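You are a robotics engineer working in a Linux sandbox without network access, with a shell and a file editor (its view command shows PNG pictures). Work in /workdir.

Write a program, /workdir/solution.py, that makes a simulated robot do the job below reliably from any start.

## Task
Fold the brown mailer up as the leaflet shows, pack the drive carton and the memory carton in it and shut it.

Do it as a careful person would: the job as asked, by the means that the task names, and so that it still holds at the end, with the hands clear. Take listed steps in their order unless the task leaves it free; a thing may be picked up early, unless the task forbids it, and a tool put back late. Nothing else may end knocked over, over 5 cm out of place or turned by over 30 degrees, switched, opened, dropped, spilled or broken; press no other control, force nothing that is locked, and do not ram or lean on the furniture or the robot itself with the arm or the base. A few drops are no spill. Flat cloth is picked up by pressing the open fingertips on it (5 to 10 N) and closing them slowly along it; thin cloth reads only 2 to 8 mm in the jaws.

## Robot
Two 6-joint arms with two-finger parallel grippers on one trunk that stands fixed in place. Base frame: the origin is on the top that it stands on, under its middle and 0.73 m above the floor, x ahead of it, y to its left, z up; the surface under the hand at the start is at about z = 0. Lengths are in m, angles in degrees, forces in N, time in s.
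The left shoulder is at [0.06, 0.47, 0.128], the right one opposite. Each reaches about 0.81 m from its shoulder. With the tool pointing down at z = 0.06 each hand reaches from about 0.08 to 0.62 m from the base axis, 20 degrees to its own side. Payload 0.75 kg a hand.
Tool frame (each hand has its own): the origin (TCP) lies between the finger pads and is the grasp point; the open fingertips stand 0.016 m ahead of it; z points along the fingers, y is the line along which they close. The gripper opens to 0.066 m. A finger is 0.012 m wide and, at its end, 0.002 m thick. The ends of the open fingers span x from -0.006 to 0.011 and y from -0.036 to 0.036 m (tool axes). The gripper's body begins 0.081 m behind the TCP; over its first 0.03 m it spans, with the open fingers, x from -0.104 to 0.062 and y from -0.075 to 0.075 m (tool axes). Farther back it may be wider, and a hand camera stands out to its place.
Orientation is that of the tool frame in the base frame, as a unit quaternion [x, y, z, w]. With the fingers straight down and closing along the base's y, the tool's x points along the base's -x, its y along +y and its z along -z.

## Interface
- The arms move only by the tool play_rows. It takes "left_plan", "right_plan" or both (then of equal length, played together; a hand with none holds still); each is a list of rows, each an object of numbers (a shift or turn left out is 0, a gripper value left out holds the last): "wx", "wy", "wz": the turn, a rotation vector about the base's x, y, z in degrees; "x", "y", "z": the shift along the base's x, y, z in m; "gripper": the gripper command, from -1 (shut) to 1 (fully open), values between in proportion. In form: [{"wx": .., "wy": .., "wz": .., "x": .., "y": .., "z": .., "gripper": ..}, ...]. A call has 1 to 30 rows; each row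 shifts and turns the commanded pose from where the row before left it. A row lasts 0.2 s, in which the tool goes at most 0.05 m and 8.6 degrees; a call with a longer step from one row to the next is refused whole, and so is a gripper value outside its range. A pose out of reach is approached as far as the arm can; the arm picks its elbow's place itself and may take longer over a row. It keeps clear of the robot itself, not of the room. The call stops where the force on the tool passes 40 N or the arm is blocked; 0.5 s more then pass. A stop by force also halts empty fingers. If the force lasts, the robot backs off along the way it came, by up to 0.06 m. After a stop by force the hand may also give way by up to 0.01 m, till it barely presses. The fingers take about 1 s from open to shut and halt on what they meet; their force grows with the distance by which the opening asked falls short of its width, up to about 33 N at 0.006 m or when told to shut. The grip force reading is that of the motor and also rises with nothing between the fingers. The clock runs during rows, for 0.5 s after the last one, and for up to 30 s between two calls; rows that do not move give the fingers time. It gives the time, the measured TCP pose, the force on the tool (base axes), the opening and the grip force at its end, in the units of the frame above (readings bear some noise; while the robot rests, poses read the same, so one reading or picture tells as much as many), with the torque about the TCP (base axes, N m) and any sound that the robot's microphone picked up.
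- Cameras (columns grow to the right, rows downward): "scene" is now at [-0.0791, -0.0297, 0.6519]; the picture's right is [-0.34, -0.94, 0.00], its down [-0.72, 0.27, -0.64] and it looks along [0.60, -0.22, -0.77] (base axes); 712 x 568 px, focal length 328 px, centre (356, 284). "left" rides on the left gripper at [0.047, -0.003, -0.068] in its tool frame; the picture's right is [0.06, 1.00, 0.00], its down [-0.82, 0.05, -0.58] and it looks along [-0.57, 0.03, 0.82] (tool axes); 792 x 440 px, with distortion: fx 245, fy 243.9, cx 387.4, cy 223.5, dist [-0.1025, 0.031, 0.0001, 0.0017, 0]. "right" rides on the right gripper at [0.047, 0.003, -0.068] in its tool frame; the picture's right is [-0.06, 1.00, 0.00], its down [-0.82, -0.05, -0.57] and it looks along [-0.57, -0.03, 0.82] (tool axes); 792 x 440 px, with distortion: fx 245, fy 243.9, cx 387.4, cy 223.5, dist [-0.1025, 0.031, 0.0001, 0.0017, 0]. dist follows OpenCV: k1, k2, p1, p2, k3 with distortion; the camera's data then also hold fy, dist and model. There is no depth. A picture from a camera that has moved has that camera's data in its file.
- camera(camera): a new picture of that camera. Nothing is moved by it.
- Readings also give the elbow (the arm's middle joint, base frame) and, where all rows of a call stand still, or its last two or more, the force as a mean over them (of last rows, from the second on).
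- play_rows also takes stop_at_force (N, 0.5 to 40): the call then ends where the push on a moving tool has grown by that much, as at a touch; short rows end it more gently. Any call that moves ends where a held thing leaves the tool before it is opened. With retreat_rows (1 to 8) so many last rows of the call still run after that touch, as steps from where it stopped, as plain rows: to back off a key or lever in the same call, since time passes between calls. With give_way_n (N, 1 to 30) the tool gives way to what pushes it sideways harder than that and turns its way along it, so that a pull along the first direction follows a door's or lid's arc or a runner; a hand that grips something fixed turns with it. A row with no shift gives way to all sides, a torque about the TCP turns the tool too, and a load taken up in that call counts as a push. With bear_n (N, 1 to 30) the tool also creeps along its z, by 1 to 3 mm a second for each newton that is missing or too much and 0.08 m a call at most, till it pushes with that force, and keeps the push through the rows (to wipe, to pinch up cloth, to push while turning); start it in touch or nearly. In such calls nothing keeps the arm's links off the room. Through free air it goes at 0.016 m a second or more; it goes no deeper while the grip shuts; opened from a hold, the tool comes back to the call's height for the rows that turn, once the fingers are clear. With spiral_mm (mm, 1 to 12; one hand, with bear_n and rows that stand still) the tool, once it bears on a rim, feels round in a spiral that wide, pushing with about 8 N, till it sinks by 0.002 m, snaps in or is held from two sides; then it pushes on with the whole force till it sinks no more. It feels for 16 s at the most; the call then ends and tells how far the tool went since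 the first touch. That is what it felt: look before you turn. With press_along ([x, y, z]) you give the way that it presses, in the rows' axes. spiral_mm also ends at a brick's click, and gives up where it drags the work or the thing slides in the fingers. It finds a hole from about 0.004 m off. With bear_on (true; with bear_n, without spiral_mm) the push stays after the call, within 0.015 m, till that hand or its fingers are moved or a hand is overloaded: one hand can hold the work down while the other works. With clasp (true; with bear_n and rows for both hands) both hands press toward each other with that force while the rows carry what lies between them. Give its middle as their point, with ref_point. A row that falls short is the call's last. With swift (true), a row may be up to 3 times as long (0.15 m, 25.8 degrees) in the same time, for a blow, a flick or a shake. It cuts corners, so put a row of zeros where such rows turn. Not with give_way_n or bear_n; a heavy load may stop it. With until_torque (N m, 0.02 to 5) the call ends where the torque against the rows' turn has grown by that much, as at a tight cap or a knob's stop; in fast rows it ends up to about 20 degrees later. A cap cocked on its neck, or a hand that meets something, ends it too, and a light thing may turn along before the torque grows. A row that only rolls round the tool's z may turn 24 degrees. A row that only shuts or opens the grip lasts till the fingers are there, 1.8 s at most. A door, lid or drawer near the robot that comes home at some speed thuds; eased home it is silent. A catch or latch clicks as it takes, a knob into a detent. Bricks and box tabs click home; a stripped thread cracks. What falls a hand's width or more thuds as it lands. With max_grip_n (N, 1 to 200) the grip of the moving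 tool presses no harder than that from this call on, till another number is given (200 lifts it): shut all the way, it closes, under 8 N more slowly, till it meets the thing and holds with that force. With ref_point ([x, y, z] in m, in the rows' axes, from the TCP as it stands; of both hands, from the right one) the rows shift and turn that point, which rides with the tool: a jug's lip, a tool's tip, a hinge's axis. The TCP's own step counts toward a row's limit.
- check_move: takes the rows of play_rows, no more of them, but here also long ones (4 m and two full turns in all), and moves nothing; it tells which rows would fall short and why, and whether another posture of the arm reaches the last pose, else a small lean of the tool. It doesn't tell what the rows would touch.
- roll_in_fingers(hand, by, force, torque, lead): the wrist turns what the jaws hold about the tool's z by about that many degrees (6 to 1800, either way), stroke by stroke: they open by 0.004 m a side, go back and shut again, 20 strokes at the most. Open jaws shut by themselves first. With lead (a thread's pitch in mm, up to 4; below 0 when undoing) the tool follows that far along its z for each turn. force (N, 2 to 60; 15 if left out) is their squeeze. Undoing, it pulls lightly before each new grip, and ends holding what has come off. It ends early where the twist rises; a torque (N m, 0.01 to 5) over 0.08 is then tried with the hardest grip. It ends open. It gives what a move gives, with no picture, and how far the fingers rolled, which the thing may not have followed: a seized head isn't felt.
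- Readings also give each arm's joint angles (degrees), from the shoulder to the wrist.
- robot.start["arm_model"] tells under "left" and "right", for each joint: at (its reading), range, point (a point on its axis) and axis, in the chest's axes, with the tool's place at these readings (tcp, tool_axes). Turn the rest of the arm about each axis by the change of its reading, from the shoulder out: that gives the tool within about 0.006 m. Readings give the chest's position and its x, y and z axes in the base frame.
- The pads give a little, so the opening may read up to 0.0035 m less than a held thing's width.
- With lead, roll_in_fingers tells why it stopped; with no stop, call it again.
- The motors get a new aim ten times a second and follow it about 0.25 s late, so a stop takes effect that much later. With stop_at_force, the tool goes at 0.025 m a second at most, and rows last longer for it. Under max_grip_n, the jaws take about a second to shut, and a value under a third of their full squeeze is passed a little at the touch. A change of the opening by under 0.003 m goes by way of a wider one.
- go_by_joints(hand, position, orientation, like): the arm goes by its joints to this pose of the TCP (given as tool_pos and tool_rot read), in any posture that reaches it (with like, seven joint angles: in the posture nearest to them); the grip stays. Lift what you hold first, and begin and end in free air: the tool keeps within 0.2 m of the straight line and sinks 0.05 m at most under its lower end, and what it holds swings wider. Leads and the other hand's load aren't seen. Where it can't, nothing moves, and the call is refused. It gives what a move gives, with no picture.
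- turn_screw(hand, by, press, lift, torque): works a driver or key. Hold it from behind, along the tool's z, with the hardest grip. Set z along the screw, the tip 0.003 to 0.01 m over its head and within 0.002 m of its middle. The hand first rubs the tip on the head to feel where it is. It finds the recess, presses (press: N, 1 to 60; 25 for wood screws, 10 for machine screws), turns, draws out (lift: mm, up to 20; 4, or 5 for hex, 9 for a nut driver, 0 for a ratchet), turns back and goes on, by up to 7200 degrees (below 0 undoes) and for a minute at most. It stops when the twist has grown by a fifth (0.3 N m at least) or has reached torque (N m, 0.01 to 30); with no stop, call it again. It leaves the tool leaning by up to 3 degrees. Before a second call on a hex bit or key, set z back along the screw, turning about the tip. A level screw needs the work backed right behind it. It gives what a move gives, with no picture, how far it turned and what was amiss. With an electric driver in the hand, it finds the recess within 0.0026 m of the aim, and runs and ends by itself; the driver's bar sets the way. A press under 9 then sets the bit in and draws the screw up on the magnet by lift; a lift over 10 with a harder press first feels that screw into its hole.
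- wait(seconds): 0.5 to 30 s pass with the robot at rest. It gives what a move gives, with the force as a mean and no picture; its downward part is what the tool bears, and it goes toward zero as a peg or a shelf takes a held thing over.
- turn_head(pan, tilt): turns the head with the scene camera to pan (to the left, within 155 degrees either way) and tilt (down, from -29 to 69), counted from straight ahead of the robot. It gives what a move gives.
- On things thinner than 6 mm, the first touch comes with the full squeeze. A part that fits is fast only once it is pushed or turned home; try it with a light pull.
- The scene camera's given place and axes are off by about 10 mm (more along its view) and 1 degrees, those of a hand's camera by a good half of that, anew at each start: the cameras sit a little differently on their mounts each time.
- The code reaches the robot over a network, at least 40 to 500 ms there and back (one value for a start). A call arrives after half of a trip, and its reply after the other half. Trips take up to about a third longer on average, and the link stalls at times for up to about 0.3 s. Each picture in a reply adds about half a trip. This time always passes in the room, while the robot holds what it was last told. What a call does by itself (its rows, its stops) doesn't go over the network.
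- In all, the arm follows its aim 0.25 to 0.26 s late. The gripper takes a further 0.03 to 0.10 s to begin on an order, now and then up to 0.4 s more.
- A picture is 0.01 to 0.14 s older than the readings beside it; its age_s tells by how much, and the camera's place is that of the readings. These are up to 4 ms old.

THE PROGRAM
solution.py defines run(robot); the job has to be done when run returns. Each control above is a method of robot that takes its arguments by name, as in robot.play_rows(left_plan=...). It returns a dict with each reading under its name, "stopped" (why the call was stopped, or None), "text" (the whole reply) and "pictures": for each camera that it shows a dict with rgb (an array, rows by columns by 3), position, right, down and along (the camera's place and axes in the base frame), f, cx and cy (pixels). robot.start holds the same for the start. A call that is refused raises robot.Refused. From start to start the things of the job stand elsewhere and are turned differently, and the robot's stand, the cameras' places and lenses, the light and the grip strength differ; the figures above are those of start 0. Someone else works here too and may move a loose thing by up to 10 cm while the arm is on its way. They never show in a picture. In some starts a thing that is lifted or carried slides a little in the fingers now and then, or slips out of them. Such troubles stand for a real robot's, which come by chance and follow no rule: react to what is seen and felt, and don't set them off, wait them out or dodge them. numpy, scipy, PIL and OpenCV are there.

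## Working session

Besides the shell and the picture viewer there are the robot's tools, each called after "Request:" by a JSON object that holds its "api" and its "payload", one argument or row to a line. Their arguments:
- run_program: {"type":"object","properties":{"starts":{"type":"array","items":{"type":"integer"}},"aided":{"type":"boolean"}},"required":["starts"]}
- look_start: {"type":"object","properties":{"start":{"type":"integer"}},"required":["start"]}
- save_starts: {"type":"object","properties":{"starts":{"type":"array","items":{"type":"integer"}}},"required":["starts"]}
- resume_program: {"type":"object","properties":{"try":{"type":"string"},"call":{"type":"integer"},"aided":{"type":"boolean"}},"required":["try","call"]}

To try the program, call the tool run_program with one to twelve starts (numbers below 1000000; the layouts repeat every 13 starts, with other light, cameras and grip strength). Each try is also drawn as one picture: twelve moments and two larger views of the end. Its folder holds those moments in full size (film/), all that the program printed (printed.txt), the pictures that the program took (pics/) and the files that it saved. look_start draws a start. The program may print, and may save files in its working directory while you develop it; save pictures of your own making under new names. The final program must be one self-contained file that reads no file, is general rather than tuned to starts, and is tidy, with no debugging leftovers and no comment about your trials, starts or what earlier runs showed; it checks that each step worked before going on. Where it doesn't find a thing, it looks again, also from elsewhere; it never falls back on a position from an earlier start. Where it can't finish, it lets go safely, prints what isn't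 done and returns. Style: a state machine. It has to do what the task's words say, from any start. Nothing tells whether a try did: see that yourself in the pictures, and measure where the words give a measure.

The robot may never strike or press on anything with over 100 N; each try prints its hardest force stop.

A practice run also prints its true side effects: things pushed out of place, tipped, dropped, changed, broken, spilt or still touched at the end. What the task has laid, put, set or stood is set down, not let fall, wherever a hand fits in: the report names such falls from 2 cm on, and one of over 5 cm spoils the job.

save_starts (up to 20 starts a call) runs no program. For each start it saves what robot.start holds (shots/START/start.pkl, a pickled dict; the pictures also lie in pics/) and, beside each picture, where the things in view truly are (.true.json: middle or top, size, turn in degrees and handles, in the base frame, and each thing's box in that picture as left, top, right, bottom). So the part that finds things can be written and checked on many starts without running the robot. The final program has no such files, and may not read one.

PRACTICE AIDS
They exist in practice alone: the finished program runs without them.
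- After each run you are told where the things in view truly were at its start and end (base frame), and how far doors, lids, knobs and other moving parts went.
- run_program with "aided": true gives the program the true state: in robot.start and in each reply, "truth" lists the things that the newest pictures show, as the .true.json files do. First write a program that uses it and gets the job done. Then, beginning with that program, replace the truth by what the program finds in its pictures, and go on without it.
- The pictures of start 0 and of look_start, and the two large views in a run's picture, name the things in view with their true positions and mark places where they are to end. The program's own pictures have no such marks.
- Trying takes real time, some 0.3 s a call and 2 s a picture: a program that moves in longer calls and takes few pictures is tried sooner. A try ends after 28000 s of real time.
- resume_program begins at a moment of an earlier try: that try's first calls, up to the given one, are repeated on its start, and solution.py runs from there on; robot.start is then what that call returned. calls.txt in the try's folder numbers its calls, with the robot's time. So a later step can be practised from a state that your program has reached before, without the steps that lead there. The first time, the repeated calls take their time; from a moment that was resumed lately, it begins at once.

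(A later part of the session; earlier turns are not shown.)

```bash
cd /workdir && cat src/core.py src/blank.py
```

```text
"""Folds a flat mailer into a box, packs two cartons in it and shuts it, with two arms."""
import re
from collections import Counter, namedtuple
from functools import lru_cache
from itertools import dropwhile, product

import cv2
import numpy as np
from scipy.fft import fft2, ifft2, next_fast_len
from scipy.ndimage import map_coordinates
from scipy.optimize import least_squares
from scipy.spatial.transform import Rotation

HANDS = ("left", "right")
X, Y, Z = np.eye(3)


class Failed(Exception):
    """A step did not do what it should."""


# ---------------------------------------------------------------- poses (4 x 4 matrices)

def spin(vector):
    """Rotation matrix of a rotation vector in radians."""
    return cv2.Rodrigues(np.asarray(vector, float))[0]


def spin_of(matrix):
    return Rotation.from_matrix(matrix).as_rotvec()


def pose(position=(0, 0, 0), rotation=np.eye(3)):
    result = np.eye(4)
    result[:3, :3], result[:3, 3] = rotation, position
    return result


def turn(axis, degrees, point=(0, 0, 0)):
    """Turn about an axis through a point."""
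    rotation = spin(np.radians(degrees) * np.asarray(axis, float))
    return pose(point - rotation @ point, rotation)


def apply(frame, points):
    return np.asarray(points, float) @ frame[:3, :3].T + frame[:3, 3]


def yaw_of(frame):
    return np.degrees(np.arctan2(frame[1, 0], frame[0, 0]))


def on_table(x, y, yaw):
    return pose((x, y, 0)) @ turn(Z, yaw)


def cos_sin(degrees):
    return np.cos(np.radians(degrees)), np.sin(np.radians(degrees))


def pointing(heading, dip, roll=0):
    """Hand turned to a heading and dipped below level; without roll its jaws close level."""
    level = np.array([[0, 0, 1], [0, 1, 0], [-1, 0, 0]])
    return (turn(Z, heading) @ turn(Y, dip) @ turn(X, roll))[:3, :3] @ level


def between(a, b, share, point):
    """Pose on the way from a to b, along which the given tool point runs straight."""
    rotation = spin(share * spin_of(b[:3, :3] @ a[:3, :3].T)) @ a[:3, :3]
    return pose(apply(a, point) * (1 - share) + apply(b, point) * share - rotation @ point, rotation)


# ---------------------------------------------------------------- arms

TIP = np.array([0.003, 0, 0.016])
OPEN = 0.066


def jaws(opening):
    """The gripper command for an opening."""
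    return float(np.clip(2 * opening / OPEN - 1, -1, 1))


class Arm:
    """Kinematics of one arm, with the errors of its readings and the lag of its soft joints."""
    JOINTS = [0, 1, 3, 4, 5, 6]
    FRICTION = np.radians([0.15, 0.8, 0.65, 0.25, 0.3, 0.15])

    def __init__(self, hand, start):
        model, self.hand = start["arm_model"][hand], hand
        chest = pose(start["chest position"], np.transpose(start["chest axes"]))
        axes = np.array(model["axis"], float)[self.JOINTS] @ chest[:3, :3].T
        self.axes = axes / np.linalg.norm(axes, axis=1)[:, None]
        self.points = apply(chest, np.array(model["point"])[self.JOINTS])
        self.zero = np.radians(model["at"])[self.JOINTS]
        self.range = np.radians(np.add(model["range"], [1, -1]))[self.JOINTS]
        self.rest = chest @ pose(model["tcp"], Rotation.from_matrix(np.transpose(model["tool_axes"])).as_matrix())
        self.offset = np.zeros(6)       # true joint angles less the read ones
        self.lag = np.zeros(6)          # read joint angles less the commanded ones, friction aside
        self.sense = np.zeros(6)        # the way each joint last turned
        self.read(start)
        self.command = self.reading
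        self.aim = self.joints

    def chain(self, joints):
        """Tool pose and Jacobian."""
        frame, axes, points = np.eye(4), [], []
        for axis, point, angle in zip(self.axes, self.points, joints - self.zero):
            axes.append(frame[:3, :3] @ axis)
            points.append(apply(frame, point))
            frame = frame @ turn(axis, np.degrees(angle), point)
        frame = frame @ self.rest
        return frame, np.c_[np.cross(axes, frame[:3, 3] - points), axes].T

    def solve(self, goal, joints):
        """Joint angles near the given ones that bring the tool to the goal."""
        for _ in range(30):
            frame, jacobian = self.chain(joints)
            error = np.r_[goal[:3, 3] - frame[:3, 3], spin_of(goal[:3, :3] @ frame[:3, :3].T)]
            if np.abs(error).max() < 2e-5:
                break
            step = np.linalg.solve(jacobian.T @ jacobian + 1e-5 * np.eye(6), jacobian.T @ error)
            joints = np.clip(joints + step / max(1, np.abs(step).max() / 0.4), *self.range.T)
        return joints

    def read(self, reply):
        hand = self.hand
        self.reading = pose(reply[hand + "_tool_pos"], Rotation.from_quat(reply[hand + "_tool_rot"]).as_matrix())
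        self.read_joints = self.solve(self.reading, np.radians(reply[hand + "_joint angles"])[self.JOINTS])
        self.opening = reply[hand + "_opening"]
        self.force = np.array(reply[hand + "_wrist_force"])

    @property
    def joints(self):
        return self.read_joints + self.offset

    @property
    def tool(self):
        return self.chain(self.joints)[0]

    @property
    def goal(self):
        return self.chain(self.aim)[0]

    def swing_to(self, goal):
        """The most that one of the big joints has to turn, in degrees: their drag reads as a force on the tool."""
        return np.degrees(np.abs(self.solve(goal, self.aim) - self.aim)[:3].max())

    def learn_lag(self):
        """Take the present shortfall of a free hand as the lag to be made up for."""
        commanded = self.solve(self.command, self.read_joints)
        self.lag = self.read_joints - commanded + self.FRICTION * self.sense
        self.aim = self.joints

    def row_to(self, goal, haste):
        """The next row of a plan: it leads the goal by the lag and the friction."""
        joints = self.solve(goal, self.aim)
        self.sense = np.clip(self.sense + np.clip((joints - self.aim) / np.radians(0.12), -haste, haste), -1, 1)
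        self.aim = joints
        command = self.chain(np.clip(joints - self.offset - self.lag + self.FRICTION * self.sense, *self.range.T))[0]
        shift = command[:3, 3] - self.command[:3, 3]
        twist = np.degrees(spin_of(command[:3, :3] @ self.command[:3, :3].T))
        shift /= max(1, np.linalg.norm(shift) / 0.049)
        twist /= max(1, np.linalg.norm(twist) / 8.5)
        self.command = pose(self.command[:3, 3] + shift, spin(np.radians(twist)) @ self.command[:3, :3])
        return dict(zip(("x", "y", "z", "wx", "wy", "wz"), map(float, np.r_[shift, twist])))


class Rig:
    """Both arms, moved in true coordinates."""

    def __init__(self, robot):
        self.robot = robot
        self.arms = {hand: Arm(hand, robot.start) for hand in HANDS}
        self.clicks = 0
        self.touching = set()

    def settle(self):
        """Commands each hand to where it is read, so that the commanded poses are known."""
        for hand, arm in self.arms.items():
            self.call("go_by_joints", hand=hand, position=arm.command[:3, 3].tolist(),
                      orientation=Rotation.from_matrix(arm.command[:3, :3]).as_quat().tolist(),
                      like=np.insert(np.degrees(arm.read_joints), 2, 0).tolist())

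    def call(self, name, **arguments):
        reply = getattr(self.robot, name)(**arguments)
        if "left_tool_pos" in reply:
            self.clicks += " ".join(re.findall(r"heard:.*", reply["text"])).count("click")
            for arm in self.arms.values():
                arm.read(reply)
        return reply

    def plan(self, paths, speed, grip, hold):
        """Rows that lead the hands through their poses in step, and the pose that each row is bound for."""
        last = {hand: self.arms[hand].goal for hand in paths}
        plans, bound = {hand: [] for hand in {*paths, *grip}}, []
        opening = {hand: self.arms[hand].opening for hand in grip}
        for index in range(max(map(len, paths.values()), default=0)):
            goals = {hand: path[min(index, len(path) - 1)] for hand, path in paths.items()}
            shift = max(np.linalg.norm(apply(goals[hand], TIP) - apply(last[hand], TIP)) for hand in paths)
            twist = max(np.linalg.norm(spin_of(goals[hand][:3, :3] @ last[hand][:3, :3].T)) for hand in paths)
            swing = max(self.arms[hand].swing_to(goals[hand]) for hand in paths)
            count = int(max(shift / (0.2 * speed), np.degrees(twist) / min(6.5, 2 + 40 * speed), swing / (2 + 12 * speed))) + 1
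            for step in range(1, count + 1):
                bound.append(index)
                for hand in paths:
                    goal = between(last[hand], goals[hand], step / count, TIP)
                    plans[hand].append(self.arms[hand].row_to(goal, haste=40 * speed))
                    if isinstance(grip.get(hand), list):
                        opening[hand] += (grip[hand][min(index, len(grip[hand]) - 1)] - opening[hand]) / (count + 1 - step)
                        plans[hand][-1]["gripper"] = jaws(opening[hand])
            last = goals
        bound += [bound[-1] if bound else 0] * max(hold, not bound)
        for hand, plan in plans.items():
            plan += [{"x": 0.0} for _ in range(len(bound) - len(plan))]
            if hand in grip and not isinstance(grip[hand], list):
                plan[0]["gripper"] = jaws(grip[hand])
        return plans, bound

    def move(self, paths, speed=0.15, grip=None, free=True, hold=0, again=14, **options):
        """Leads the hands through their lists of poses, and goes on after a stop, a few times. A hand that was
        held up goes on more slowly and a little higher; one that met something at its goal stays there."""
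        grip = grip or {}
        paths = {hand: list(path) if isinstance(path, list) else [path] for hand, path in paths.items()}
        for hand in paths:
            if free is True or hand in (free or ()):
                self.arms[hand].learn_lag()
        plans, bound = self.plan(paths, speed, grip, hold)
        for first in range(0, len(bound), 30):
            rows = {hand + "_plan": plan[first:first + 30] for hand, plan in plans.items()}
            reply = self.call("play_rows", **rows, **options)
            stopped = reply["stopped"] or "".join(re.findall(r".* hand out of reach.*", reply["text"]))
            if not stopped:
                continue
            waiting = {hand: [arm.goal] for hand, arm in self.arms.items() if hand not in paths}
            for arm in self.arms.values():
                arm.command, arm.aim = arm.reading, arm.joints
            row = re.search(r"row (\d+)", stopped)
            pressed = {hand for hand in HANDS if f"{hand} hand" in stopped and "held thing" not in stopped}
            again -= 5 if pressed else 1
            if again < 0 or not row:
                raise Failed("a hand does not get where it should: " + stopped.split(" (the readings")[0])
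            index = bound[min(first + int(row[1]), len(bound)) - 1]
            paths = {**waiting, **{hand: path[min(index, len(path) - 1):] for hand, path in paths.items()}}
            self.touching = {hand for hand in pressed if len(paths[hand]) == 1 and self.miss(hand, paths[hand][0]) < 0.016}
            for hand in pressed:
                paths[hand] = [self.arms[hand].goal] if hand in self.touching else [pose(0.003 * Z) @ goal for goal in paths[hand]]
            grip = {hand: value[min(index, len(value) - 1):] if isinstance(value, list) else value for hand, value in grip.items()}
            return self.move(paths, speed * (0.7 if pressed else 1), grip, False, hold, again, **options)

    def miss(self, hand, goal):
        return np.linalg.norm(apply(goal, TIP) - apply(self.arms[hand].tool, TIP))

    def place(self, paths, tolerance=0.0015, **options):
        """Moves free hands, then corrects them until they stand where they should or touch something."""
        self.touching = set()
        self.move(paths, **options)
        goals = {hand: path[-1] if isinstance(path, list) else path for hand, path in paths.items()}
        for _ in range(3):
            goals = {hand: goal for hand, goal in goals.items() if hand not in self.touching and self.miss(hand, goal) > tolerance}
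            if goals:
                self.move(goals)


# ---------------------------------------------------------------- the mailer
# Box frame: origin under the middle of the floor, x toward the front wall, y to the left.
# Its measures are in mm and degrees. A side is +1 (left) or -1 (right).

def panels():
    """Each panel of the flat blank: the panel it hangs on, its crease's axis and place, and its
    outline, which runs from one end of that crease round to the other."""
    def mirrored(half):
        return half + [(x, -y) for x, y in reversed(half)]

    table = {
        "floor": (None, X, (0, 0), mirrored([(-59, 98), (59, 98)])),
        "front": ("floor", -Y, (59, 0), mirrored([(59, 95), (122, 95)])),
        "back": ("floor", Y, (-59, 0), mirrored([(-59, 95), (-122, 95)])),
        "lid": ("back", Y, (-122, 0), mirrored([(-122, 86.8), (-236.3, 86.8)])),
        "flap": ("lid", Y, (-236.3, 0), mirrored([(-236.3, 82), (-276, 82), (-289, 77), (-294, 64)])),
    }
    ear = [(61, 95), (61, 149), (105, 149), (120, 124), (120, 95)]
    wing = [(-123, 86.8), (-132, 111), (-147, 127), (-168, 141), (-212, 141), (-230, 86.8)]
    for side in (1, -1):
        for name, parent, crease, outline in (
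                ("front ear", "front", 95, ear),
                ("back ear", "back", 95, [(-x, y) for x, y in ear]),
                ("wing", "lid", 86.8, wing),
                ("outer", "floor", 98, [(-59, 98), (-59, 161), (59, 161), (59, 98)]),
                ("top", ("outer", side), 161, [(-57, 161), (-57, 168), (57, 168), (57, 161)]),
                ("inner", ("top", side), 168, [(-56, 168), (-54, 231), (54, 231), (56, 168)])):
            table[name, side] = (parent, side * X, (0, side * crease), [(x, side * y) for x, y in outline])
    return table


PANELS = panels()
CREASES = [name for name in PANELS if name != "floor"]
HALF = 1.5      # half the card's thickness


def folded(name, angles):
    """Carries a panel from the flat blank to where the creases' angles put it."""
    parent, axis, crease, _ = PANELS[name]
    own = turn(axis, angles.get(name, 0), np.array([*crease, HALF]) / 1000)
    return own if parent is None else folded(parent, angles) @ own


def box_of(shape):
    """The box frame of a shape: a dict with the creases' angles, the place (x, y, yaw) that the floor
    would have if it lay on the table, and how it is tipped (tilt, roll, lift) about its back crease."""
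    crease = np.array([-59, 0, HALF]) / 1000
    return (on_table(shape["x"] / 1000, shape["y"] / 1000, shape["yaw"]) @ pose((0, 0, shape.get("lift", 0) / 1000))
            @ turn(X, shape.get("roll", 0), crease) @ turn(-Y, shape.get("tilt", 0), crease))


def frames_of(shape):
    """Where each panel of a shape is, in the base frame."""
    frames = {"floor": box_of(shape)}
    for name in CREASES:
        parent, axis, crease, _ = PANELS[name]
        frames[name] = frames[parent] @ turn(axis, shape.get(name, 0), np.array([*crease, HALF]) / 1000)
    return np.array(list(frames.values()))


def pieces():
    """The blank's cut edges and creases in short pieces: panel, middle, direction, way out of the panel."""
    rows = []
    for index, (name, (_, _, _, outline)) in enumerate(PANELS.items()):
        corners = np.array(outline, float)
        children = [PANELS[child][3] for child in CREASES if PANELS[child][0] == name]
        for number, (a, b) in enumerate(zip(corners, np.roll(corners, -1, axis=0))):
            length = np.linalg.norm(b - a)
            along = (b - a) / length
            out = np.array([along[1], -along[0]])
            out *= np.sign(out @ (a - corners.mean(0)))
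            own_crease = number == len(corners) - 1 and name != "floor"
            if length < 10 or any(abs((child[0] - a) @ out) + abs((child[-1] - a) @ out) < 1 for child in children):
                continue
            count = round(length / 11)
            rows += [(index, [*(a + (b - a) * (step + 0.5) / count), HALF], [*along, 0], [*out, 0], own_crease)
                     for step in range(count)]
    panel, middle, along, out, crease = map(np.array, zip(*rows))
    return panel, middle / 1000, along, out, crease


PIECE_PANEL, PIECE_MIDDLE, PIECE_ALONG, PIECE_OUT, PIECE_IS_CREASE = pieces()


def edges_seen(shape, eye):
    """The pieces that an eye sees of a shape, and where each shows on its panel."""
    frames = frames_of(shape)
    eyes = np.einsum("pji,pj->pi", frames[:, :3, :3], eye - frames[:, :3, 3])
    sight = eyes[PIECE_PANEL] - PIECE_MIDDLE
    on_face = PIECE_IS_CREASE | ((sight * PIECE_OUT).sum(1) < 0)
    spots = PIECE_MIDDLE + np.outer(on_face * np.sign(sight[:, 2]), Z) * HALF / 1000
    points = np.einsum("nij,nj->ni", frames[PIECE_PANEL, :3, :3], spots) + frames[PIECE_PANEL, :3, 3]
    seen = np.ones(len(points), bool)
    for index, (frame, local_eye, panel) in enumerate(zip(frames, eyes, PANELS.values())):
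        local = (points - frame[:3, 3]) @ frame[:3, :3]
        share = (HALF / 1000 - local[:, 2]) / (local_eye[2] - local[:, 2] + 1e-9)
        hit = (local + share[:, None] * (local_eye - local))[:, :2] * 1000
        corners = np.array(panel[3], float)
        sides = np.roll(corners, -1, axis=0) - corners
        inward = sides[:, 0] * (hit[:, None, 1] - corners[:, 1]) - sides[:, 1] * (hit[:, None, 0] - corners[:, 0])
        inside = (inward > 0).all(1) | (inward < 0).all(1)
        behind = (share * np.linalg.norm(local_eye - local, axis=1) > 0.003) & (share < 1)
        seen &= ~(inside & behind & (PIECE_PANEL != index))
    return np.flatnonzero(seen), spots[seen]
```

```bash
cd /workdir && cat src/see.py && cat src/dev.py
```

```text
# ---------------------------------------------------------------- seeing

WAYS = 12       # so many directions of edges are told apart
SHELF = 0.004   # the height of what a carton lies on, be it the tray or the mailer's floor


@lru_cache(maxsize=None)
def edge_filters(size, width):
    """Spectra of filters, one for each direction: the real part answers to a line, the other to a step."""
    v, u = np.meshgrid(*(np.fft.fftfreq(count, width / count) for count in size), indexing="ij")
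    filters = []
    for angle in np.arange(WAYS) * np.pi / WAYS:
        along, across = u * np.cos(angle) + v * np.sin(angle), v * np.cos(angle) - u * np.sin(angle)
        bell = np.exp(-np.minimum(across ** 2 / 2 + along ** 2 / 12, 50))
        step, line = bell * np.sin(1.6 * across), bell * np.cos(1.6 * across)
        step -= 0.5 * bell * across * (step * across).sum() / (bell * across ** 2).sum()
        line -= bell * line.sum() / bell.sum()
        filters.append(fft2(np.complex64(line / np.abs(line).sum() + 1j * step / np.abs(step).sum())))
    return filters


def camera_of(picture):
    axes = np.c_[picture["right"], picture["down"], picture["along"]]
    return pose(picture["position"], Rotation.from_matrix(axes).as_matrix())


class View:
    """A picture, with maps of how well an edge of card in each direction would explain each pixel."""

    def __init__(self, picture):
        self.picture, self.rgb = picture, picture["rgb"]
        self.given = self.camera = camera_of(picture)
        logs = np.log(self.rgb.astype(np.float32) + 6)
        light, warmth = (logs[..., 0] + logs[..., 1]) / 2, logs[..., 0] - logs[..., 2]
        soft_light, soft_warmth = cv2.GaussianBlur(light, (0, 0), 1), cv2.GaussianBlur(warmth, (0, 0), 1)
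        warm = soft_warmth > 0.55 * np.percentile(soft_warmth, 85)
        dark = soft_light < np.median(light[warm]) - np.where(warm, 1.1, 0.55)
        hidden = cv2.dilate(cv2.morphologyEx(np.uint8(dark), cv2.MORPH_OPEN, np.ones((3, 3))), np.ones((9, 9))) > 0
        bare = cv2.dilate(np.uint8(warm), np.ones((3, 3))) == 0
        lit = warm & (soft_light > np.median(light[warm]) - 0.3)
        self.brown = ~lit & (soft_warmth > np.median(soft_warmth[lit]) + 0.08)      # the card's outer face
        width = 1.7 if "dist" in picture else 1.2
        size = tuple(next_fast_len(count) for count in light.shape)
        light, warmth = fft2(light, size), fft2(warmth, size)
        energy = np.array([np.sqrt(np.abs(ifft2(light * fine)) ** 2 + ifft2(warmth * coarse).imag ** 2)
                           for fine, coarse in zip(edge_filters(size, width), edge_filters(size, 1.7 * width))])
        energy = energy[:, :warm.shape[0], :warm.shape[1]]
        self.hidden = np.pad(hidden[5:-5, 5:-5], 5, constant_values=True)
        usual = np.median(energy[:, ::3, ::3][:, (warm & ~self.hidden)[::3, ::3]])
        self.energy = np.uint8(np.minimum(energy * (8 / usual * ~(self.hidden | bare)).astype(np.float32), 255))
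        self.maps = {}

    def worth(self, blur):
        """Log odds of an edge within so many pixels, in 64ths and from -2 on."""
        if blur not in self.maps:
            odds = np.uint8(128 + 64 * np.log(np.clip(np.arange(256) / (16 + 0.8 * blur), 0.6, 4)))
            layers = [cv2.LUT(cv2.dilate(layer, np.ones((blur // 2 * 2 + 1,) * 2)), odds) for layer in self.energy]
            self.maps[blur] = np.array([cv2.GaussianBlur(np.where(self.hidden, np.uint8(128), layer), (0, 0), 0.5 + 0.6 * blur)
                                        for layer in layers])
        return self.maps[blur]

    def project(self, points):
        """Pixels of points given in the camera's frame."""
        picture = self.picture
        depth = np.maximum(points[..., 2], 1e-3)
        x, y = points[..., 0] / depth, points[..., 1] / depth
        if "dist" in picture:
            k1, k2, p1, p2 = map(float, picture["dist"][:4])
            square = x * x + y * y
            radial = 1 + k1 * square + k2 * square ** 2
            x, y = (x * radial + 2 * p1 * x * y + p2 * (square + 2 * x * x),
                    y * radial + 2 * p2 * x * y + p1 * (square + 2 * y * y))
        return np.stack([picture["f"] * x + picture["cx"], picture.get("fy", picture["f"]) * y + picture["cy"]], -1)

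    def on_level(self, pixels, height):
        """Where on a level plane the pixels lie; far away for those above the horizon."""
        picture = self.picture
        lens = np.array([[picture["f"], 0, picture["cx"]], [0, picture.get("fy", picture["f"]), picture["cy"]], [0, 0, 1]])
        rays = cv2.undistortPoints(pixels[:, None], lens, np.array(picture.get("dist", np.zeros(5)), float))[:, 0]
        rays = np.c_[rays, np.ones(len(rays))] @ self.camera[:3, :3].T
        return self.camera[:2, 3] + rays[:, :2] * (height - self.camera[2, 3]) / np.minimum(rays[:, 2:], -1e-3)


class Sketch:
    """The edges that one view should show, and how they move with the unknowns."""

    def __init__(self, view, models, steps):
        """models: the shape and the camera's pose as they stand, then after a step in each unknown."""
        self.view = view
        shape, camera = models[0]
        seen, spots = edges_seen(shape, camera[:3, 3])

        def in_camera(frames, camera, spots):
            frames = (np.linalg.inv(camera) @ frames)[PIECE_PANEL[seen]]
            return np.einsum("nij,nj->ni", frames[:, :3, :3], spots) + frames[:, :3, 3]

        frames = frames_of(shape)
        points = in_camera(frames, camera, spots)
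        pixels = view.project(points)
        along = view.project(in_camera(frames, camera, spots + 0.005 * PIECE_ALONG[seen])) - pixels
        length = np.linalg.norm(along, axis=1)
        size = np.array(view.rgb.shape[1::-1])
        keep = (points[:, 2] > 0.03) & (length > 0.8) & (np.abs(pixels - size / 2) < size / 2 + 30).all(1)
        moved = [in_camera(frames if other is shape else frames_of(other), eye, spots) for other, eye in models[1:]]
        self.slopes = np.float32((np.reshape(moved, (len(moved), len(points), 3)) - points)[:, keep] / steps)
        self.points, self.panels = np.float32(points[keep]), PIECE_PANEL[seen][keep]
        along = along[keep] / length[keep, None]
        self.across = along[:, ::-1] * [-1, 1]
        self.ways = np.round(np.arctan2(along[:, 1], along[:, 0]) / np.pi * WAYS).astype(int) % WAYS
        beside, ahead = (np.abs(pixels[keep] @ way.T - (pixels[keep] * way).sum(1)) for way in (self.across, along))
        self.shares = 1 / np.float32((beside < 2.5) & (ahead < 1.1 * length[keep]) & (np.abs(along @ along.T) > 0.95)).sum(1)

    def pixels(self, changes):
        return self.view.project(self.points + np.tensordot(np.float32(changes), self.slopes, 1))

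    def worth(self, changes, blur):
        """How well each piece fits the picture after each of the changes; pieces that coincide share their worth."""
        maps = self.view.worth(blur)
        u, v = np.moveaxis(np.clip(self.pixels(changes) + 0.5, 0, np.float32(maps.shape[:0:-1]) - 1).astype(int), -1, 0)
        return (maps[self.ways, v, u] / np.float32(64) - 2) * self.shares

    def nearest_edges(self, reach):
        """For each piece the strongest edge within reach, in pixels across it, and a weight for it."""
        offsets = np.arange(-reach - 1, reach + 1.1)
        spots = self.view.project(self.points)[:, None] + offsets[:, None] * self.across[:, None]
        profile = np.zeros(spots.shape[:2])
        for way in set(self.ways):
            u, v = np.moveaxis(spots[self.ways == way], -1, 0)
            profile[self.ways == way] = map_coordinates(self.view.energy[way], [v, u], float, order=1) / 8
        low, peak, high = profile[:, :-2], profile[:, 1:-1], profile[:, 2:]
        is_peak = (peak >= low) & (peak >= high) & (np.minimum(low, high) > 0)
        best = np.arange(len(peak)), (is_peak * np.minimum(peak, 8) / (1 + (offsets[1:-1] / reach) ** 2)).argmax(1)
        low, peak, high = low[best], peak[best], high[best]
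        shift = offsets[1:-1][best[1]] + 0.5 * (low - high) / np.minimum(low - 2 * peak + high, -1e-6)
        return shift * is_peak[best], is_peak[best] * np.clip((peak - 1.5) / 3, 0, 1)


def sketches(views, model, values):
    """model(values) gives the shape and the camera's pose for each view; values count standard deviations."""
    step = 0.02
    models = [model(values)] + [model(values + step * unit) for unit in np.eye(len(values))]
    return [Sketch(view, [each[index] for each in models], step) for index, view in enumerate(views)]


def linearised(misfits, values):
    """The misfits at some values, and how they grow with each."""
    here = misfits(values)
    return here, np.transpose([misfits(values + 0.1 * unit) - here for unit in np.eye(len(values))]) / 0.1


def no_misfits(_):
    return np.zeros(0)


def search(views, model, values, blurs, width=1.0, misfits=no_misfits, count=1500):
    """Evolves a crowd of guesses toward the values that fit the pictures best."""
    random = np.random.default_rng(0)
    scatter = width * np.eye(len(values))
    for blur in blurs:
        drawn, origin = sketches(views, model, values), values
        here, growth = linearised(misfits, values)
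        for _ in range(3):
            crowd = values + random.standard_normal((count, len(values))) @ scatter
            worth = sum(sketch.worth(crowd - origin, blur).sum(1) for sketch in drawn) - (crowd ** 2).sum(1)
            worth -= ((here + (crowd - origin) @ growth.T) ** 2).sum(1)
            best = crowd[np.argsort(-worth)[:count // 40]]
            weights = np.log(len(best) + 1) - np.log(np.arange(len(best)) + 1)
            values = weights @ best / weights.sum()
            spread = np.cov((best - values).T).reshape(scatter.shape)
            scatter = np.linalg.cholesky(0.75 * spread + 0.25 * scatter.T @ scatter).T
    return values


def refine(views, model, values, reaches=(3, 2, 2), misfits=no_misfits):
    """Draws the model onto the nearest edges."""
    for reach in reaches:
        slopes, shifts, weights = [], [], []
        for sketch in sketches(views, model, values):
            shift, weight = sketch.nearest_edges(reach)
            moves = sketch.pixels(0.1 * np.eye(len(values))) - sketch.view.project(sketch.points)
            slopes.append((moves * sketch.across).sum(2).T / 0.1)
            shifts.append(shift)
            weights.append(weight)
        slopes, shifts, weights = map(np.concatenate, (slopes, shifts, weights))
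        here, growth = linearised(misfits, values)
        change = np.zeros(len(values))
        for _ in range(8):
            trust = 0.5 * weights / (1 + ((shifts - slopes @ change) / (0.4 * reach)) ** 2)
            normal = slopes.T @ (trust[:, None] * slopes) + growth.T @ growth + np.eye(len(values))
            change = np.linalg.solve(normal, slopes.T @ (trust * shifts) - growth.T @ here - values)
        values = values + change
    return values


def evidence(views, shape, blur=0):
    """The log odds that the views show a shape."""
    return sum(Sketch(view, [(shape, view.camera)], 1).worth(np.zeros(0), blur).sum() for view in views)


def agreement(views, shape):
    """About 1 where the views show the shape, and near 0 where they do not."""
    drawn = [Sketch(view, [(shape, view.camera)], 1) for view in views]
    count = sum(sketch.shares[sketch.worth(np.zeros(0), 0) != 0].sum() for sketch in drawn)
    return evidence(views, shape) / max(count, 35)


def brown_cover(view, shape, name):
    """How many more pixels within a panel's outline have the colour of the card's outer face than not."""
    corners = np.array([(x, y, HALF) for x, y in PANELS[name][3]]) / 1000
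    pixels = view.project(apply(np.linalg.inv(view.camera) @ box_of(shape) @ folded(name, shape), corners))
    within = cv2.fillPoly(np.zeros(view.brown.shape, np.uint8), [np.int32(pixels.round())], 1) > 0
    return view.brown[within].sum() - (~view.brown & ~view.hidden)[within].sum()


def fit_shape(views, shape, spread, doubts=no_misfits):
    """The shape near the given one that fits the views, and a score for it. Spread tells how far each
    measure may be off; doubts gives a shape's misfits with what else is known, in standard deviations."""
    def varied(values):
        return {**shape, **{name: shape.get(name, 0) + value * spread[name] for name, value in zip(spread, values)}}

    def model(values):
        other = varied(values)
        return [(other, view.camera) for view in views]

    def misfits(values):
        return doubts(varied(values))

    start = least_squares(lambda values: np.r_[values, misfits(values)], np.zeros(len(spread)), ftol=0.01).x
    fits = [refine(views, model, values, misfits=misfits)
            for values in (start, search(views, model, start, (7, 4, 3, 2), 1.3, misfits), search(views, model, start, (3, 2), 0.7, misfits))]
    scores = [evidence(views, varied(values)) - (np.r_[values, misfits(values)] ** 2).sum() for values in fits]
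    return varied(fits[np.argmax(scores)]), max(scores)


def hunt_shape(views, shape, reach, swing):
    """The likeliest places of a shape anywhere within reach (mm) and swing (degrees) of the given one."""
    steps = np.arange(-reach, reach + 1, 7.0)
    shifts = np.array([(x, y) for x in steps for y in steps])
    found = []
    for yaw in shape["yaw"] + np.arange(-swing, swing + 1, 3.0):
        turned = {**shape, "yaw": yaw}
        models = [turned, {**turned, "x": shape["x"] + 1}, {**turned, "y": shape["y"] + 1}]
        worth = sum(Sketch(view, [(each, view.camera) for each in models], 1).worth(shifts, 3).sum(1) for view in views)
        x, y = shifts[worth.argmax()]
        found.append((worth.max(), {**turned, "x": shape["x"] + x, "y": shape["y"] + y}))
    return [each for _, each in sorted(found, key=lambda pair: -pair[0])[:3]]


def carton_patches(view, carton):
    """The pixels (u, v) of the largest patch in a carton's colour, with its white label and any glare on it.
    There is one patch for each idea of how bright these are, the strictest first."""
    hue, saturation, value = np.moveaxis(cv2.cvtColor(cv2.GaussianBlur(view.rgb, (0, 0), 0.7), cv2.COLOR_RGB2HSV), -1, 0)
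    tinted = np.abs(hue.astype(int) - carton.hue) < 20
    colour = cv2.medianBlur(np.uint8(tinted & (saturation > 95) & (value > 25)), 3)
    v, u = np.nonzero(colour)
    if not len(u):
        return
    near = np.linalg.norm(view.on_level(np.c_[u, v] + 0.0, 0) - [0.25, -0.1], axis=1) < 0.5
    for brightness, pale in ((1.1, 80), (0.95, 80), (0.8, 100), (0.8, 55), (0.55, 55)):
        white = (value > min(brightness * np.percentile(value, 85), 235)) & (tinted | (saturation < pale))
        _, patches = cv2.connectedComponents(cv2.morphologyEx(colour | white, cv2.MORPH_CLOSE, np.ones((5, 5))))
        counts = np.bincount(patches[v, u][near], minlength=1)
        if counts.max() > 40:
            yield np.argwhere(patches == counts.argmax())[:, ::-1] + 0.0


def fit_carton(view, carton, pixels):
    """How far (mm) the outline of a patch is from that of a carton lying flat, and that carton's x, y and yaw."""
< truncated lines 271-346 >
...the errors of joints and cameras from views of the flat blank, and gives its place."""
        def unpack(values):
            shape = {name: blank[name] + value * size for name, value, size in zip(("x", "y", "yaw"), values, (12, 12, 2))}
            offsets = {hand: np.radians(part * [1, 1, 1, 2, 2, 3.5]) for hand, part in zip(HANDS, values[3:15].reshape(2, 6))}
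            errors = {name: nudge(part, size, size / 9) for name, part, size in zip(self.errors, values[15:].reshape(3, 6), (9, 5, 5))}
            return shape, offsets, errors

        def model(values):
            shape, offsets, errors = unpack(values)
            return [(shape, self.camera(view, offsets, errors)) for view in views]

        def fingertip_misses(values):
            errors = unpack(values)[2]
            return np.ravel([view.project(apply(np.linalg.inv(self.mounts[hand] @ errors[hand]), self.FINGERTIPS)) - pixels
                             for hand, (view, pixels) in fingertips.items()])

        def misses(values):
            apart = [np.linalg.inv(found) @ np.linalg.inv(box_of(shape)) @ camera for found, (shape, camera) in zip(alone, model(values))]
            return np.r_[np.ravel([np.r_[each[:3, 3] / 0.002, spin_of(each[:3, :3]) / 0.007] for each in apart]),
                         fingertip_misses(values), values / 2]

        by_hand = {hand: [view for view in views if view.name == hand] for hand in HANDS}
        fingertips = {hand: (own[0], fingertip_corners(own)) for hand, own in by_hand.items()}
        alone = [np.linalg.inv(box_of(blank)) @ self.register(view, blank) for view in views]
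        values = least_squares(misses, np.zeros(33), loss="cauchy", f_scale=2, ftol=1e-3).x
        values = refine(views, model, values, (5, 3, 2, 2), lambda values: 2.5 * fingertip_misses(values))
        shape, offsets, self.errors = unpack(values)
        for hand, arm in self.rig.arms.items():
            arm.offset = offsets[hand]
            arm.aim = arm.joints
        for view in views:
            view.camera = self.camera(view, offsets, self.errors)
        return shape

    @staticmethod
    def register(view, shape):
        """Where the camera must be for one view to show the shape."""
        blurs, degrees = ((20, 12, 7, 4), 2.5) if view.name in HANDS else ((5, 3), 0.7)

        def model(values):
            return [(shape, view.camera @ nudge(values, 9, degrees))]

        values = refine([view], model, search([view], model, np.zeros(6), blurs))
        view.maps.clear()
        return model(values)[0][1]


# ---------------------------------------------------------------- DEV ONLY
import pickle, os, sys, glob, time, inspect, copy
np.set_printoptions(precision=1, suppress=True, linewidth=200)
LOG = open('log.txt', 'w'); DRY = 'dry' in os.getcwd(); VERBOSE = set(); FINE = {}; CAMS = []; HOOKS = {}; DROPS = []
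def log(*a): LOG.write(" ".join(map(str, a)) + "\n"); LOG.flush()
NAMES = {'front wall': 'front', 'back wall': 'back', 'lid': 'lid', 'tuck flap': 'flap'}
for w, sd in (('left', -1), ('right', 1)):
    for a, b in (('inner wall', 'inner'), ('wall top', 'top'), ('outer wall', 'outer'), ('front ear', 'front ear'), ('back ear', 'back ear'), ('lid wing', 'wing')): NAMES[w + ' ' + a] = (b, sd)
def short(k): return {'front': 'F', 'back': 'B', 'lid': 'Lid', 'flap': 'Flap'}.get(k, k) if isinstance(k, str) else 'rl'[k[1] > 0] + '.' + {'inner': 'in', 'outer': 'S', 'front ear': 'fe', 'back ear': 'be', 'wing': 'w'}.get(k[0], k[0])
def true_shape(truth):
    d = {t['name']: t for t in truth}; s = {NAMES[n[13:]]: t['now'] for n, t in d.items() if n[13:] in NAMES}
    if 'brown mailer' in d:
        m = d['brown mailer']; yaw = m['yaw'] - 90; ax = [t['axis'] for n, t in d.items() if n[13:] in ('front wall', 'back wall', 'lid', 'tuck flap')]; s['roll'] = 0
        if ax: a = np.array(ax[0]) * np.sign(ax[0][1]); yaw = np.degrees(np.arctan2(-a[0], a[1])); s['roll'] = np.degrees(np.arcsin(a[2]))
        s.update(x=0, y=0, lift=0, yaw=yaw, tilt=m['tilt']); o = (np.array(m['centre']) - apply(box_of(s), (0, 0, .0015))) * 1e3; s.update(x=o[0], y=o[1], lift=o[2])
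    return s
def where():
    f = [x for x in inspect.stack(0) if x.frame.f_locals.get('self').__class__.__name__ == 'DevJob' and x.lineno < DEV_LINE and x.function not in ('look', 'approach', 'carry', 'stroke', 'lean', 'tip', 'park', 'step', 'run')]
    return '%s+%d' % (f[0].function, f[0].lineno - f[0].frame.f_code.co_firstlineno) if f else '?'
DEV_LINE = inspect.currentframe().f_lineno
class DevRig(Rig):
    n = 0; grips = {}; truth = []; depth = 0; job = None; clock = 0
    def call(self, name, **a):
        if DROPS and name == 'play_rows' and not DRY and self.job.is_loaded() and self.job.state in ('fetch', 'stow') and 'right_plan' in a and self.job.to_do[0].startswith(DROPS[0][0]):
            w = where(); plan = a['right_plan']; _, key, share = DROPS[0]
            if w == key or key == 'lift' and w.startswith('fetch') and sum(r.get('z', 0) for r in plan) > .05:
                DROPS.pop(0); k = min(int(share * len(plan)), len(plan) - 1); plan[k]['gripper'] = jaws(self.arms['right'].opening + .012); log(self.n, 'DROP', w, k, len(plan))
                Rig.call(self, name, **a); self.n += 1; self.job.failures.clear(); r = self.call1(name, right_plan=[{'gripper': -1}] + [{'x': 0.}] * 4); self.call1('camera', camera='right'); self.call1('camera', camera='scene'); self.tell(); return r
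        w = where() if name == 'play_rows' and FINE and not DRY else ''
        for key, (size, cams) in FINE.items():
            if w and re.fullmatch(key, w):
                plans = {k: v for k, v in a.items() if k.endswith('_plan')}; n = len(next(iter(plans.values())))
                for i in range(0, n, size):
                    r = self.call1(name, **{**a, **{k: v[i:i + size] for k, v in plans.items()}}); inv = np.linalg.inv(self.job.box); I = lambda v: str(np.round(v).astype(int))
                    out = [h[0].upper() + I(apply(inv @ m.tool, TIP) * 1e3) + 'F' + I(m.force @ self.job.box[:3, :3]) + 'o%.0f' % (m.opening * 1e3) for h, m in self.arms.items() if h + '_plan' in plans or h == self.job.holder]
                    for c in cams: self.call1('camera', camera=HAND[self.job.side] if c == 'w' else 'scene')
                    T = true_shape(self.truth); log(self.n, '  fine', w, i + size, *out, brief(T), *['%s=%.0f' % (short(k), T[k]) for k in CREASES if k in T and abs(T[k] - self.job.told.get(k, 0)) > 1.2]); self.job.told.update({k: v for k, v in T.items() if abs(v - self.job.told.get(k, 0)) > 1.2})
                    if r['stopped']: r['stopped'] = re.sub(r'row (\d+)', lambda m: 'row %d' % (int(m[1]) + i), r['stopped']); break
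                return r
        return self.call1(name, **a)
    def call1(self, name, **a):
        r = Rig.call(self, name, **a); self.n += 1; self.clock = r.get('clock', self.clock); self.grips = {h: r.get(h + '_grasp_force', self.grips.get(h, 0)) for h in HANDS}
        if name == 'camera' and r.get('truth'): self.truth = r['truth'] if a['camera'] == 'scene' else self.truth + r['truth']
        if name == 'camera' and r.get('truth') and self.job.state not in ('survey',) and 'left wall' not in self.job.to_do:
            T = true_shape(r['truth'])
            for t in r['truth']:
                if 'carton' in t['name'] and 'x' in T:
                    p = np.r_[apply(np.linalg.inv(box_of(T)), t['centre']) * 1e3, (t['yaw'] - T['yaw'] + 90) % 180 - 90, t['tilt']]
                    if abs(p[1]) < 90 and np.abs(p - self.job.told.get(t['name'], 0)).max() > 1.4: self.job.told[t['name']] = p; log(self.n, '   carton', t['name'][:3], p.round().astype(int))
        s = [l for l in r['text'].split('\n') if 'heard' in l or 'reach' in l or 'backed' in l]
        if r['stopped'] or s: log(self.n, '!!', where(), re.sub(r'\(the readings[^)]*\)|; the commanded pose is now the measured one', '', r['stopped'] or '')[:230], [l[:70] for l in s], *([np.array(r[h + '_wrist_force']) for h in HANDS] if r['stopped'] else []))
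        return r
    def tell(self):
        for t in self.truth:
            if 'carton' in t['name']: log(self.n, '   lies', t['name'][:3], np.r_[apply(np.linalg.inv(self.job.box), t['centre']) * 1e3, (t['yaw'] - self.job.shape['yaw'] + 90) % 180 - 90, t['tilt']].round().astype(int))
    def move(self, paths, *a, **k):
        self.depth += 1
        try: r = Rig.move(self, paths, *a, **k)
        finally: self.depth -= 1
        if not self.depth: self.report({*paths, *(k.get('grip') or {})})
        return r
    def place(self, paths, *a, **k):
        self.depth += 1
        try: Rig.place(self, paths, *a, **k)
        finally: self.depth -= 1; self.report(paths)
    def report(self, hands):
        inv = np.linalg.inv(self.job.box); out = []
        for h in sorted({*hands, *([self.job.holder] if self.job.holder and self.job.state in VERBOSE else [])}):
            a = self.arms[h]; p = apply(inv @ a.tool, TIP) * 1e3; g = apply(inv @ a.goal, TIP) * 1e3; I = lambda v: str(np.round(v).astype(int))
            out += [h[0].upper() + I(p), 'e' + I(p - g), *(['r' + I(np.degrees(spin_of(a.tool[:3, :3] @ a.goal[:3, :3].T)) @ self.job.box[:3, :3])] if h == self.job.holder else []), 'F' + I(a.force @ self.job.box[:3, :3]), 'o%.1f' % (a.opening * 1e3) + ('/%.0f' % self.grips.get(h, 0) if .001 < a.opening < .012 else '')] + ([I(np.degrees(a.joints))] if DRY else [])
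        log(self.n, 'mv', where(), *out)
        if self.job.state in VERBOSE and not DRY:
            self.call('camera', camera='scene')
            for h in CAMS: self.call('camera', camera=h)
            T = true_shape(self.truth); log(self.n, '   true', brief(T), *['%s=%.0f' % (short(k), T[k]) for k in CREASES if k in T and abs(T[k] - self.job.told.get(k, 0)) > 1.5]); self.job.told.update(T)
def brief(s): return '(%.0f %.0f y%.1f t%.0f l%.0f r%.0f)' % tuple(s.get(k, 0) for k in ('x', 'y', 'yaw', 'tilt', 'lift', 'roll'))
_Rig = Rig
class DevJob(Job):
    state = ''; gauge = np.eye(4)
    def __init__(self, robot):
        Job.__init__(self, robot); self.rig.__class__ = DevRig; self.rig.job = self; self.told = {}
    def step(self, state):
        self.state = state; log(self.rig.n, '==', state, 'clock %.0f' % self.rig.clock); self.save()
        if state in HOOKS and not DRY: HOOKS[state](self)
        nxt = Job.step(self, state)
        if state == 'survey' and not DRY:
            T = true_shape(self.rig.truth); log('cal', *[np.degrees(a.offset) for a in self.arms.values()], brief(self.shape), brief(T))
            if 'x' in T: self.gauge = self.box @ np.linalg.inv(box_of({**T, 'lift': 0, 'tilt': 0, 'roll': 0}))
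        if nxt in getattr(self, 'until', ()): self.state = nxt; self.save(); log(self.rig.n, '== until', nxt); return 'done'
        return nxt
    def look(self, spread, expect=None, hands=(), scan=None, **k):
        if DRY:
            self.shape.update(expect or {}); self.views = [0, 0]
            for n in scan or {}:
                if n == EAR and n not in (expect or {}): self.shape[n] = 23
            return 0
        guess = {**self.shape, **(expect or {})}
        seen = []; view = Eyes.view.__get__(self.eyes); self.eyes.view = lambda n: (seen.append(view(n)), seen[-1])[1]
        try: return Job.look(self, spread, expect, hands, scan, **k)
        finally:
            del self.eyes.view; T = true_shape(self.rig.truth); S = self.shape; out = []
            if 'x' in T: e = np.linalg.inv(self.gauge @ box_of(T)) @ self.box; out = ['err', (apply(e, (0, 0, .03)) * 1e3 - [0, 0, 30]).round().astype(int), np.degrees(spin_of(e[:3, :3])).round().astype(int)]
            log(self.rig.n, 'look', where(), 'fit %.2f' % (agreement(seen, S) if seen else 0), brief(S), *out, *['%s=%s/%.0f' % (short(k), '%.0f' % T[k] if k in T else '?', S.get(k, 0)) for k in CREASES if k in (scan or {}) or k in T and (abs(T[k] - self.told.get(k, 0)) > 2.5 or k in spread and abs(T[k] - S.get(k, 0)) > 4)])
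            self.told.update(T); pickle.dump(dict(holder=self.holder and (self.held_panel, self.grasp, self.arms[self.holder].tool), cameras=[v.camera for v in seen], guess=guess, spread=spread, scan=scan, hands=hands, shape=S, true=T, gauge=self.gauge, errors=self.eyes.errors, mounts=self.eyes.mounts, offsets={h: a.offset for h, a in self.arms.items()}, joints={h: a.read_joints for h, a in self.arms.items()}, where=where()), open('look_%03d.pkl' % self.rig.n, 'wb'))
    def share_within(self, carton, view, frame, low, high):
        v = 1 if DRY else Job.share_within(carton, view, frame, low, high); log(self.rig.n, '   share', where(), '%.3f' % v); return v
    def save(self):
        d = lambda o, *no: {k: v for k, v in o.__dict__.items() if k not in no}
        pickle.dump((d(self, 'rig', 'arms', 'eyes', 'until', 'views'), d(self.rig, 'robot', 'arms', 'job'), {h: d(a) for h, a in self.arms.items()}, d(self.eyes, 'rig')), open('ck_%s.pkl' % self.rig.n, 'wb'))
    @classmethod
    def load(cls, robot, run, tag):
        def make(c, d): o = c.__new__(c); o.__dict__.update(d); return o
        j, r, arms, e = pickle.load(open(glob.glob('/workdir/runs/%s/ck_%s.pkl' % (run, tag))[0], 'rb'))
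        self = make(cls, j); self.rig = make(DevRig, r); self.rig.robot = robot; self.rig.job = self; self.arms = self.rig.arms = {h: make(Arm, a) for h, a in arms.items()}; self.eyes = make(Eyes, e); self.eyes.rig = self.rig
        return self
def weak(job): job.rig.move({}, grip={'left': job.arms['left'].opening}, max_grip_n=19)
def drops(job):
    if getattr(job, 'dropping', 0): return
    job.dropping = 1; rnd = np.random.default_rng(int(abs(np.sum(job.rig.robot.start['left_joint angles']) * 1e3 + job.rig.robot.start['pictures']['scene']['rgb'].sum())))
    for name in ('dri', 'mem'):
        DROPS.append((name, *[('lift', rnd.uniform(.2, .8)), ('stow+5', rnd.uniform(0, .9)), ('stow+5', rnd.uniform(0, .9)), ('stow+7', rnd.uniform(0, .7)), ('stow+7', rnd.uniform(0, .7))][rnd.integers(5)]))
def go(robot, run=None, tag=None, until=(), verbose=(), fine={}, cams=(), hooks={}):
    HOOKS.update(hooks); FINE.update(fine); CAMS.extend(cams)
    if not DRY and robot.start.get('clock', 0) > 0:
        def off(f):
            j, r, arms, e = pickle.load(open(f, 'rb'))
            return abs(r.get('clock', 0) - robot.start['clock']) / 3 + sum(np.linalg.norm(arms[h]['reading'][:3, 3] - robot.start[h + '_tool_pos']) for h in HANDS) * 1e3
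        f = min(sorted(glob.glob('/workdir/runs/%s*/ck_*.pkl' % (run or '')), reverse=True), key=off); run, tag = f.split('/')[-2], f.split('_')[-1][:-4]; log('resumed', run, tag, 'off %.1f' % off(f))
    VERBOSE.update(verbose); job = DevJob.load(robot, run, tag) if run else DevJob(robot); job.until = until
    try: job.run(job.state or 'survey')
    finally: log(job.rig.n, '== end clock %.0f' % job.rig.clock)
    return job
_print = print
def print(*a): log('PRINT', *a); _print(*a)
```

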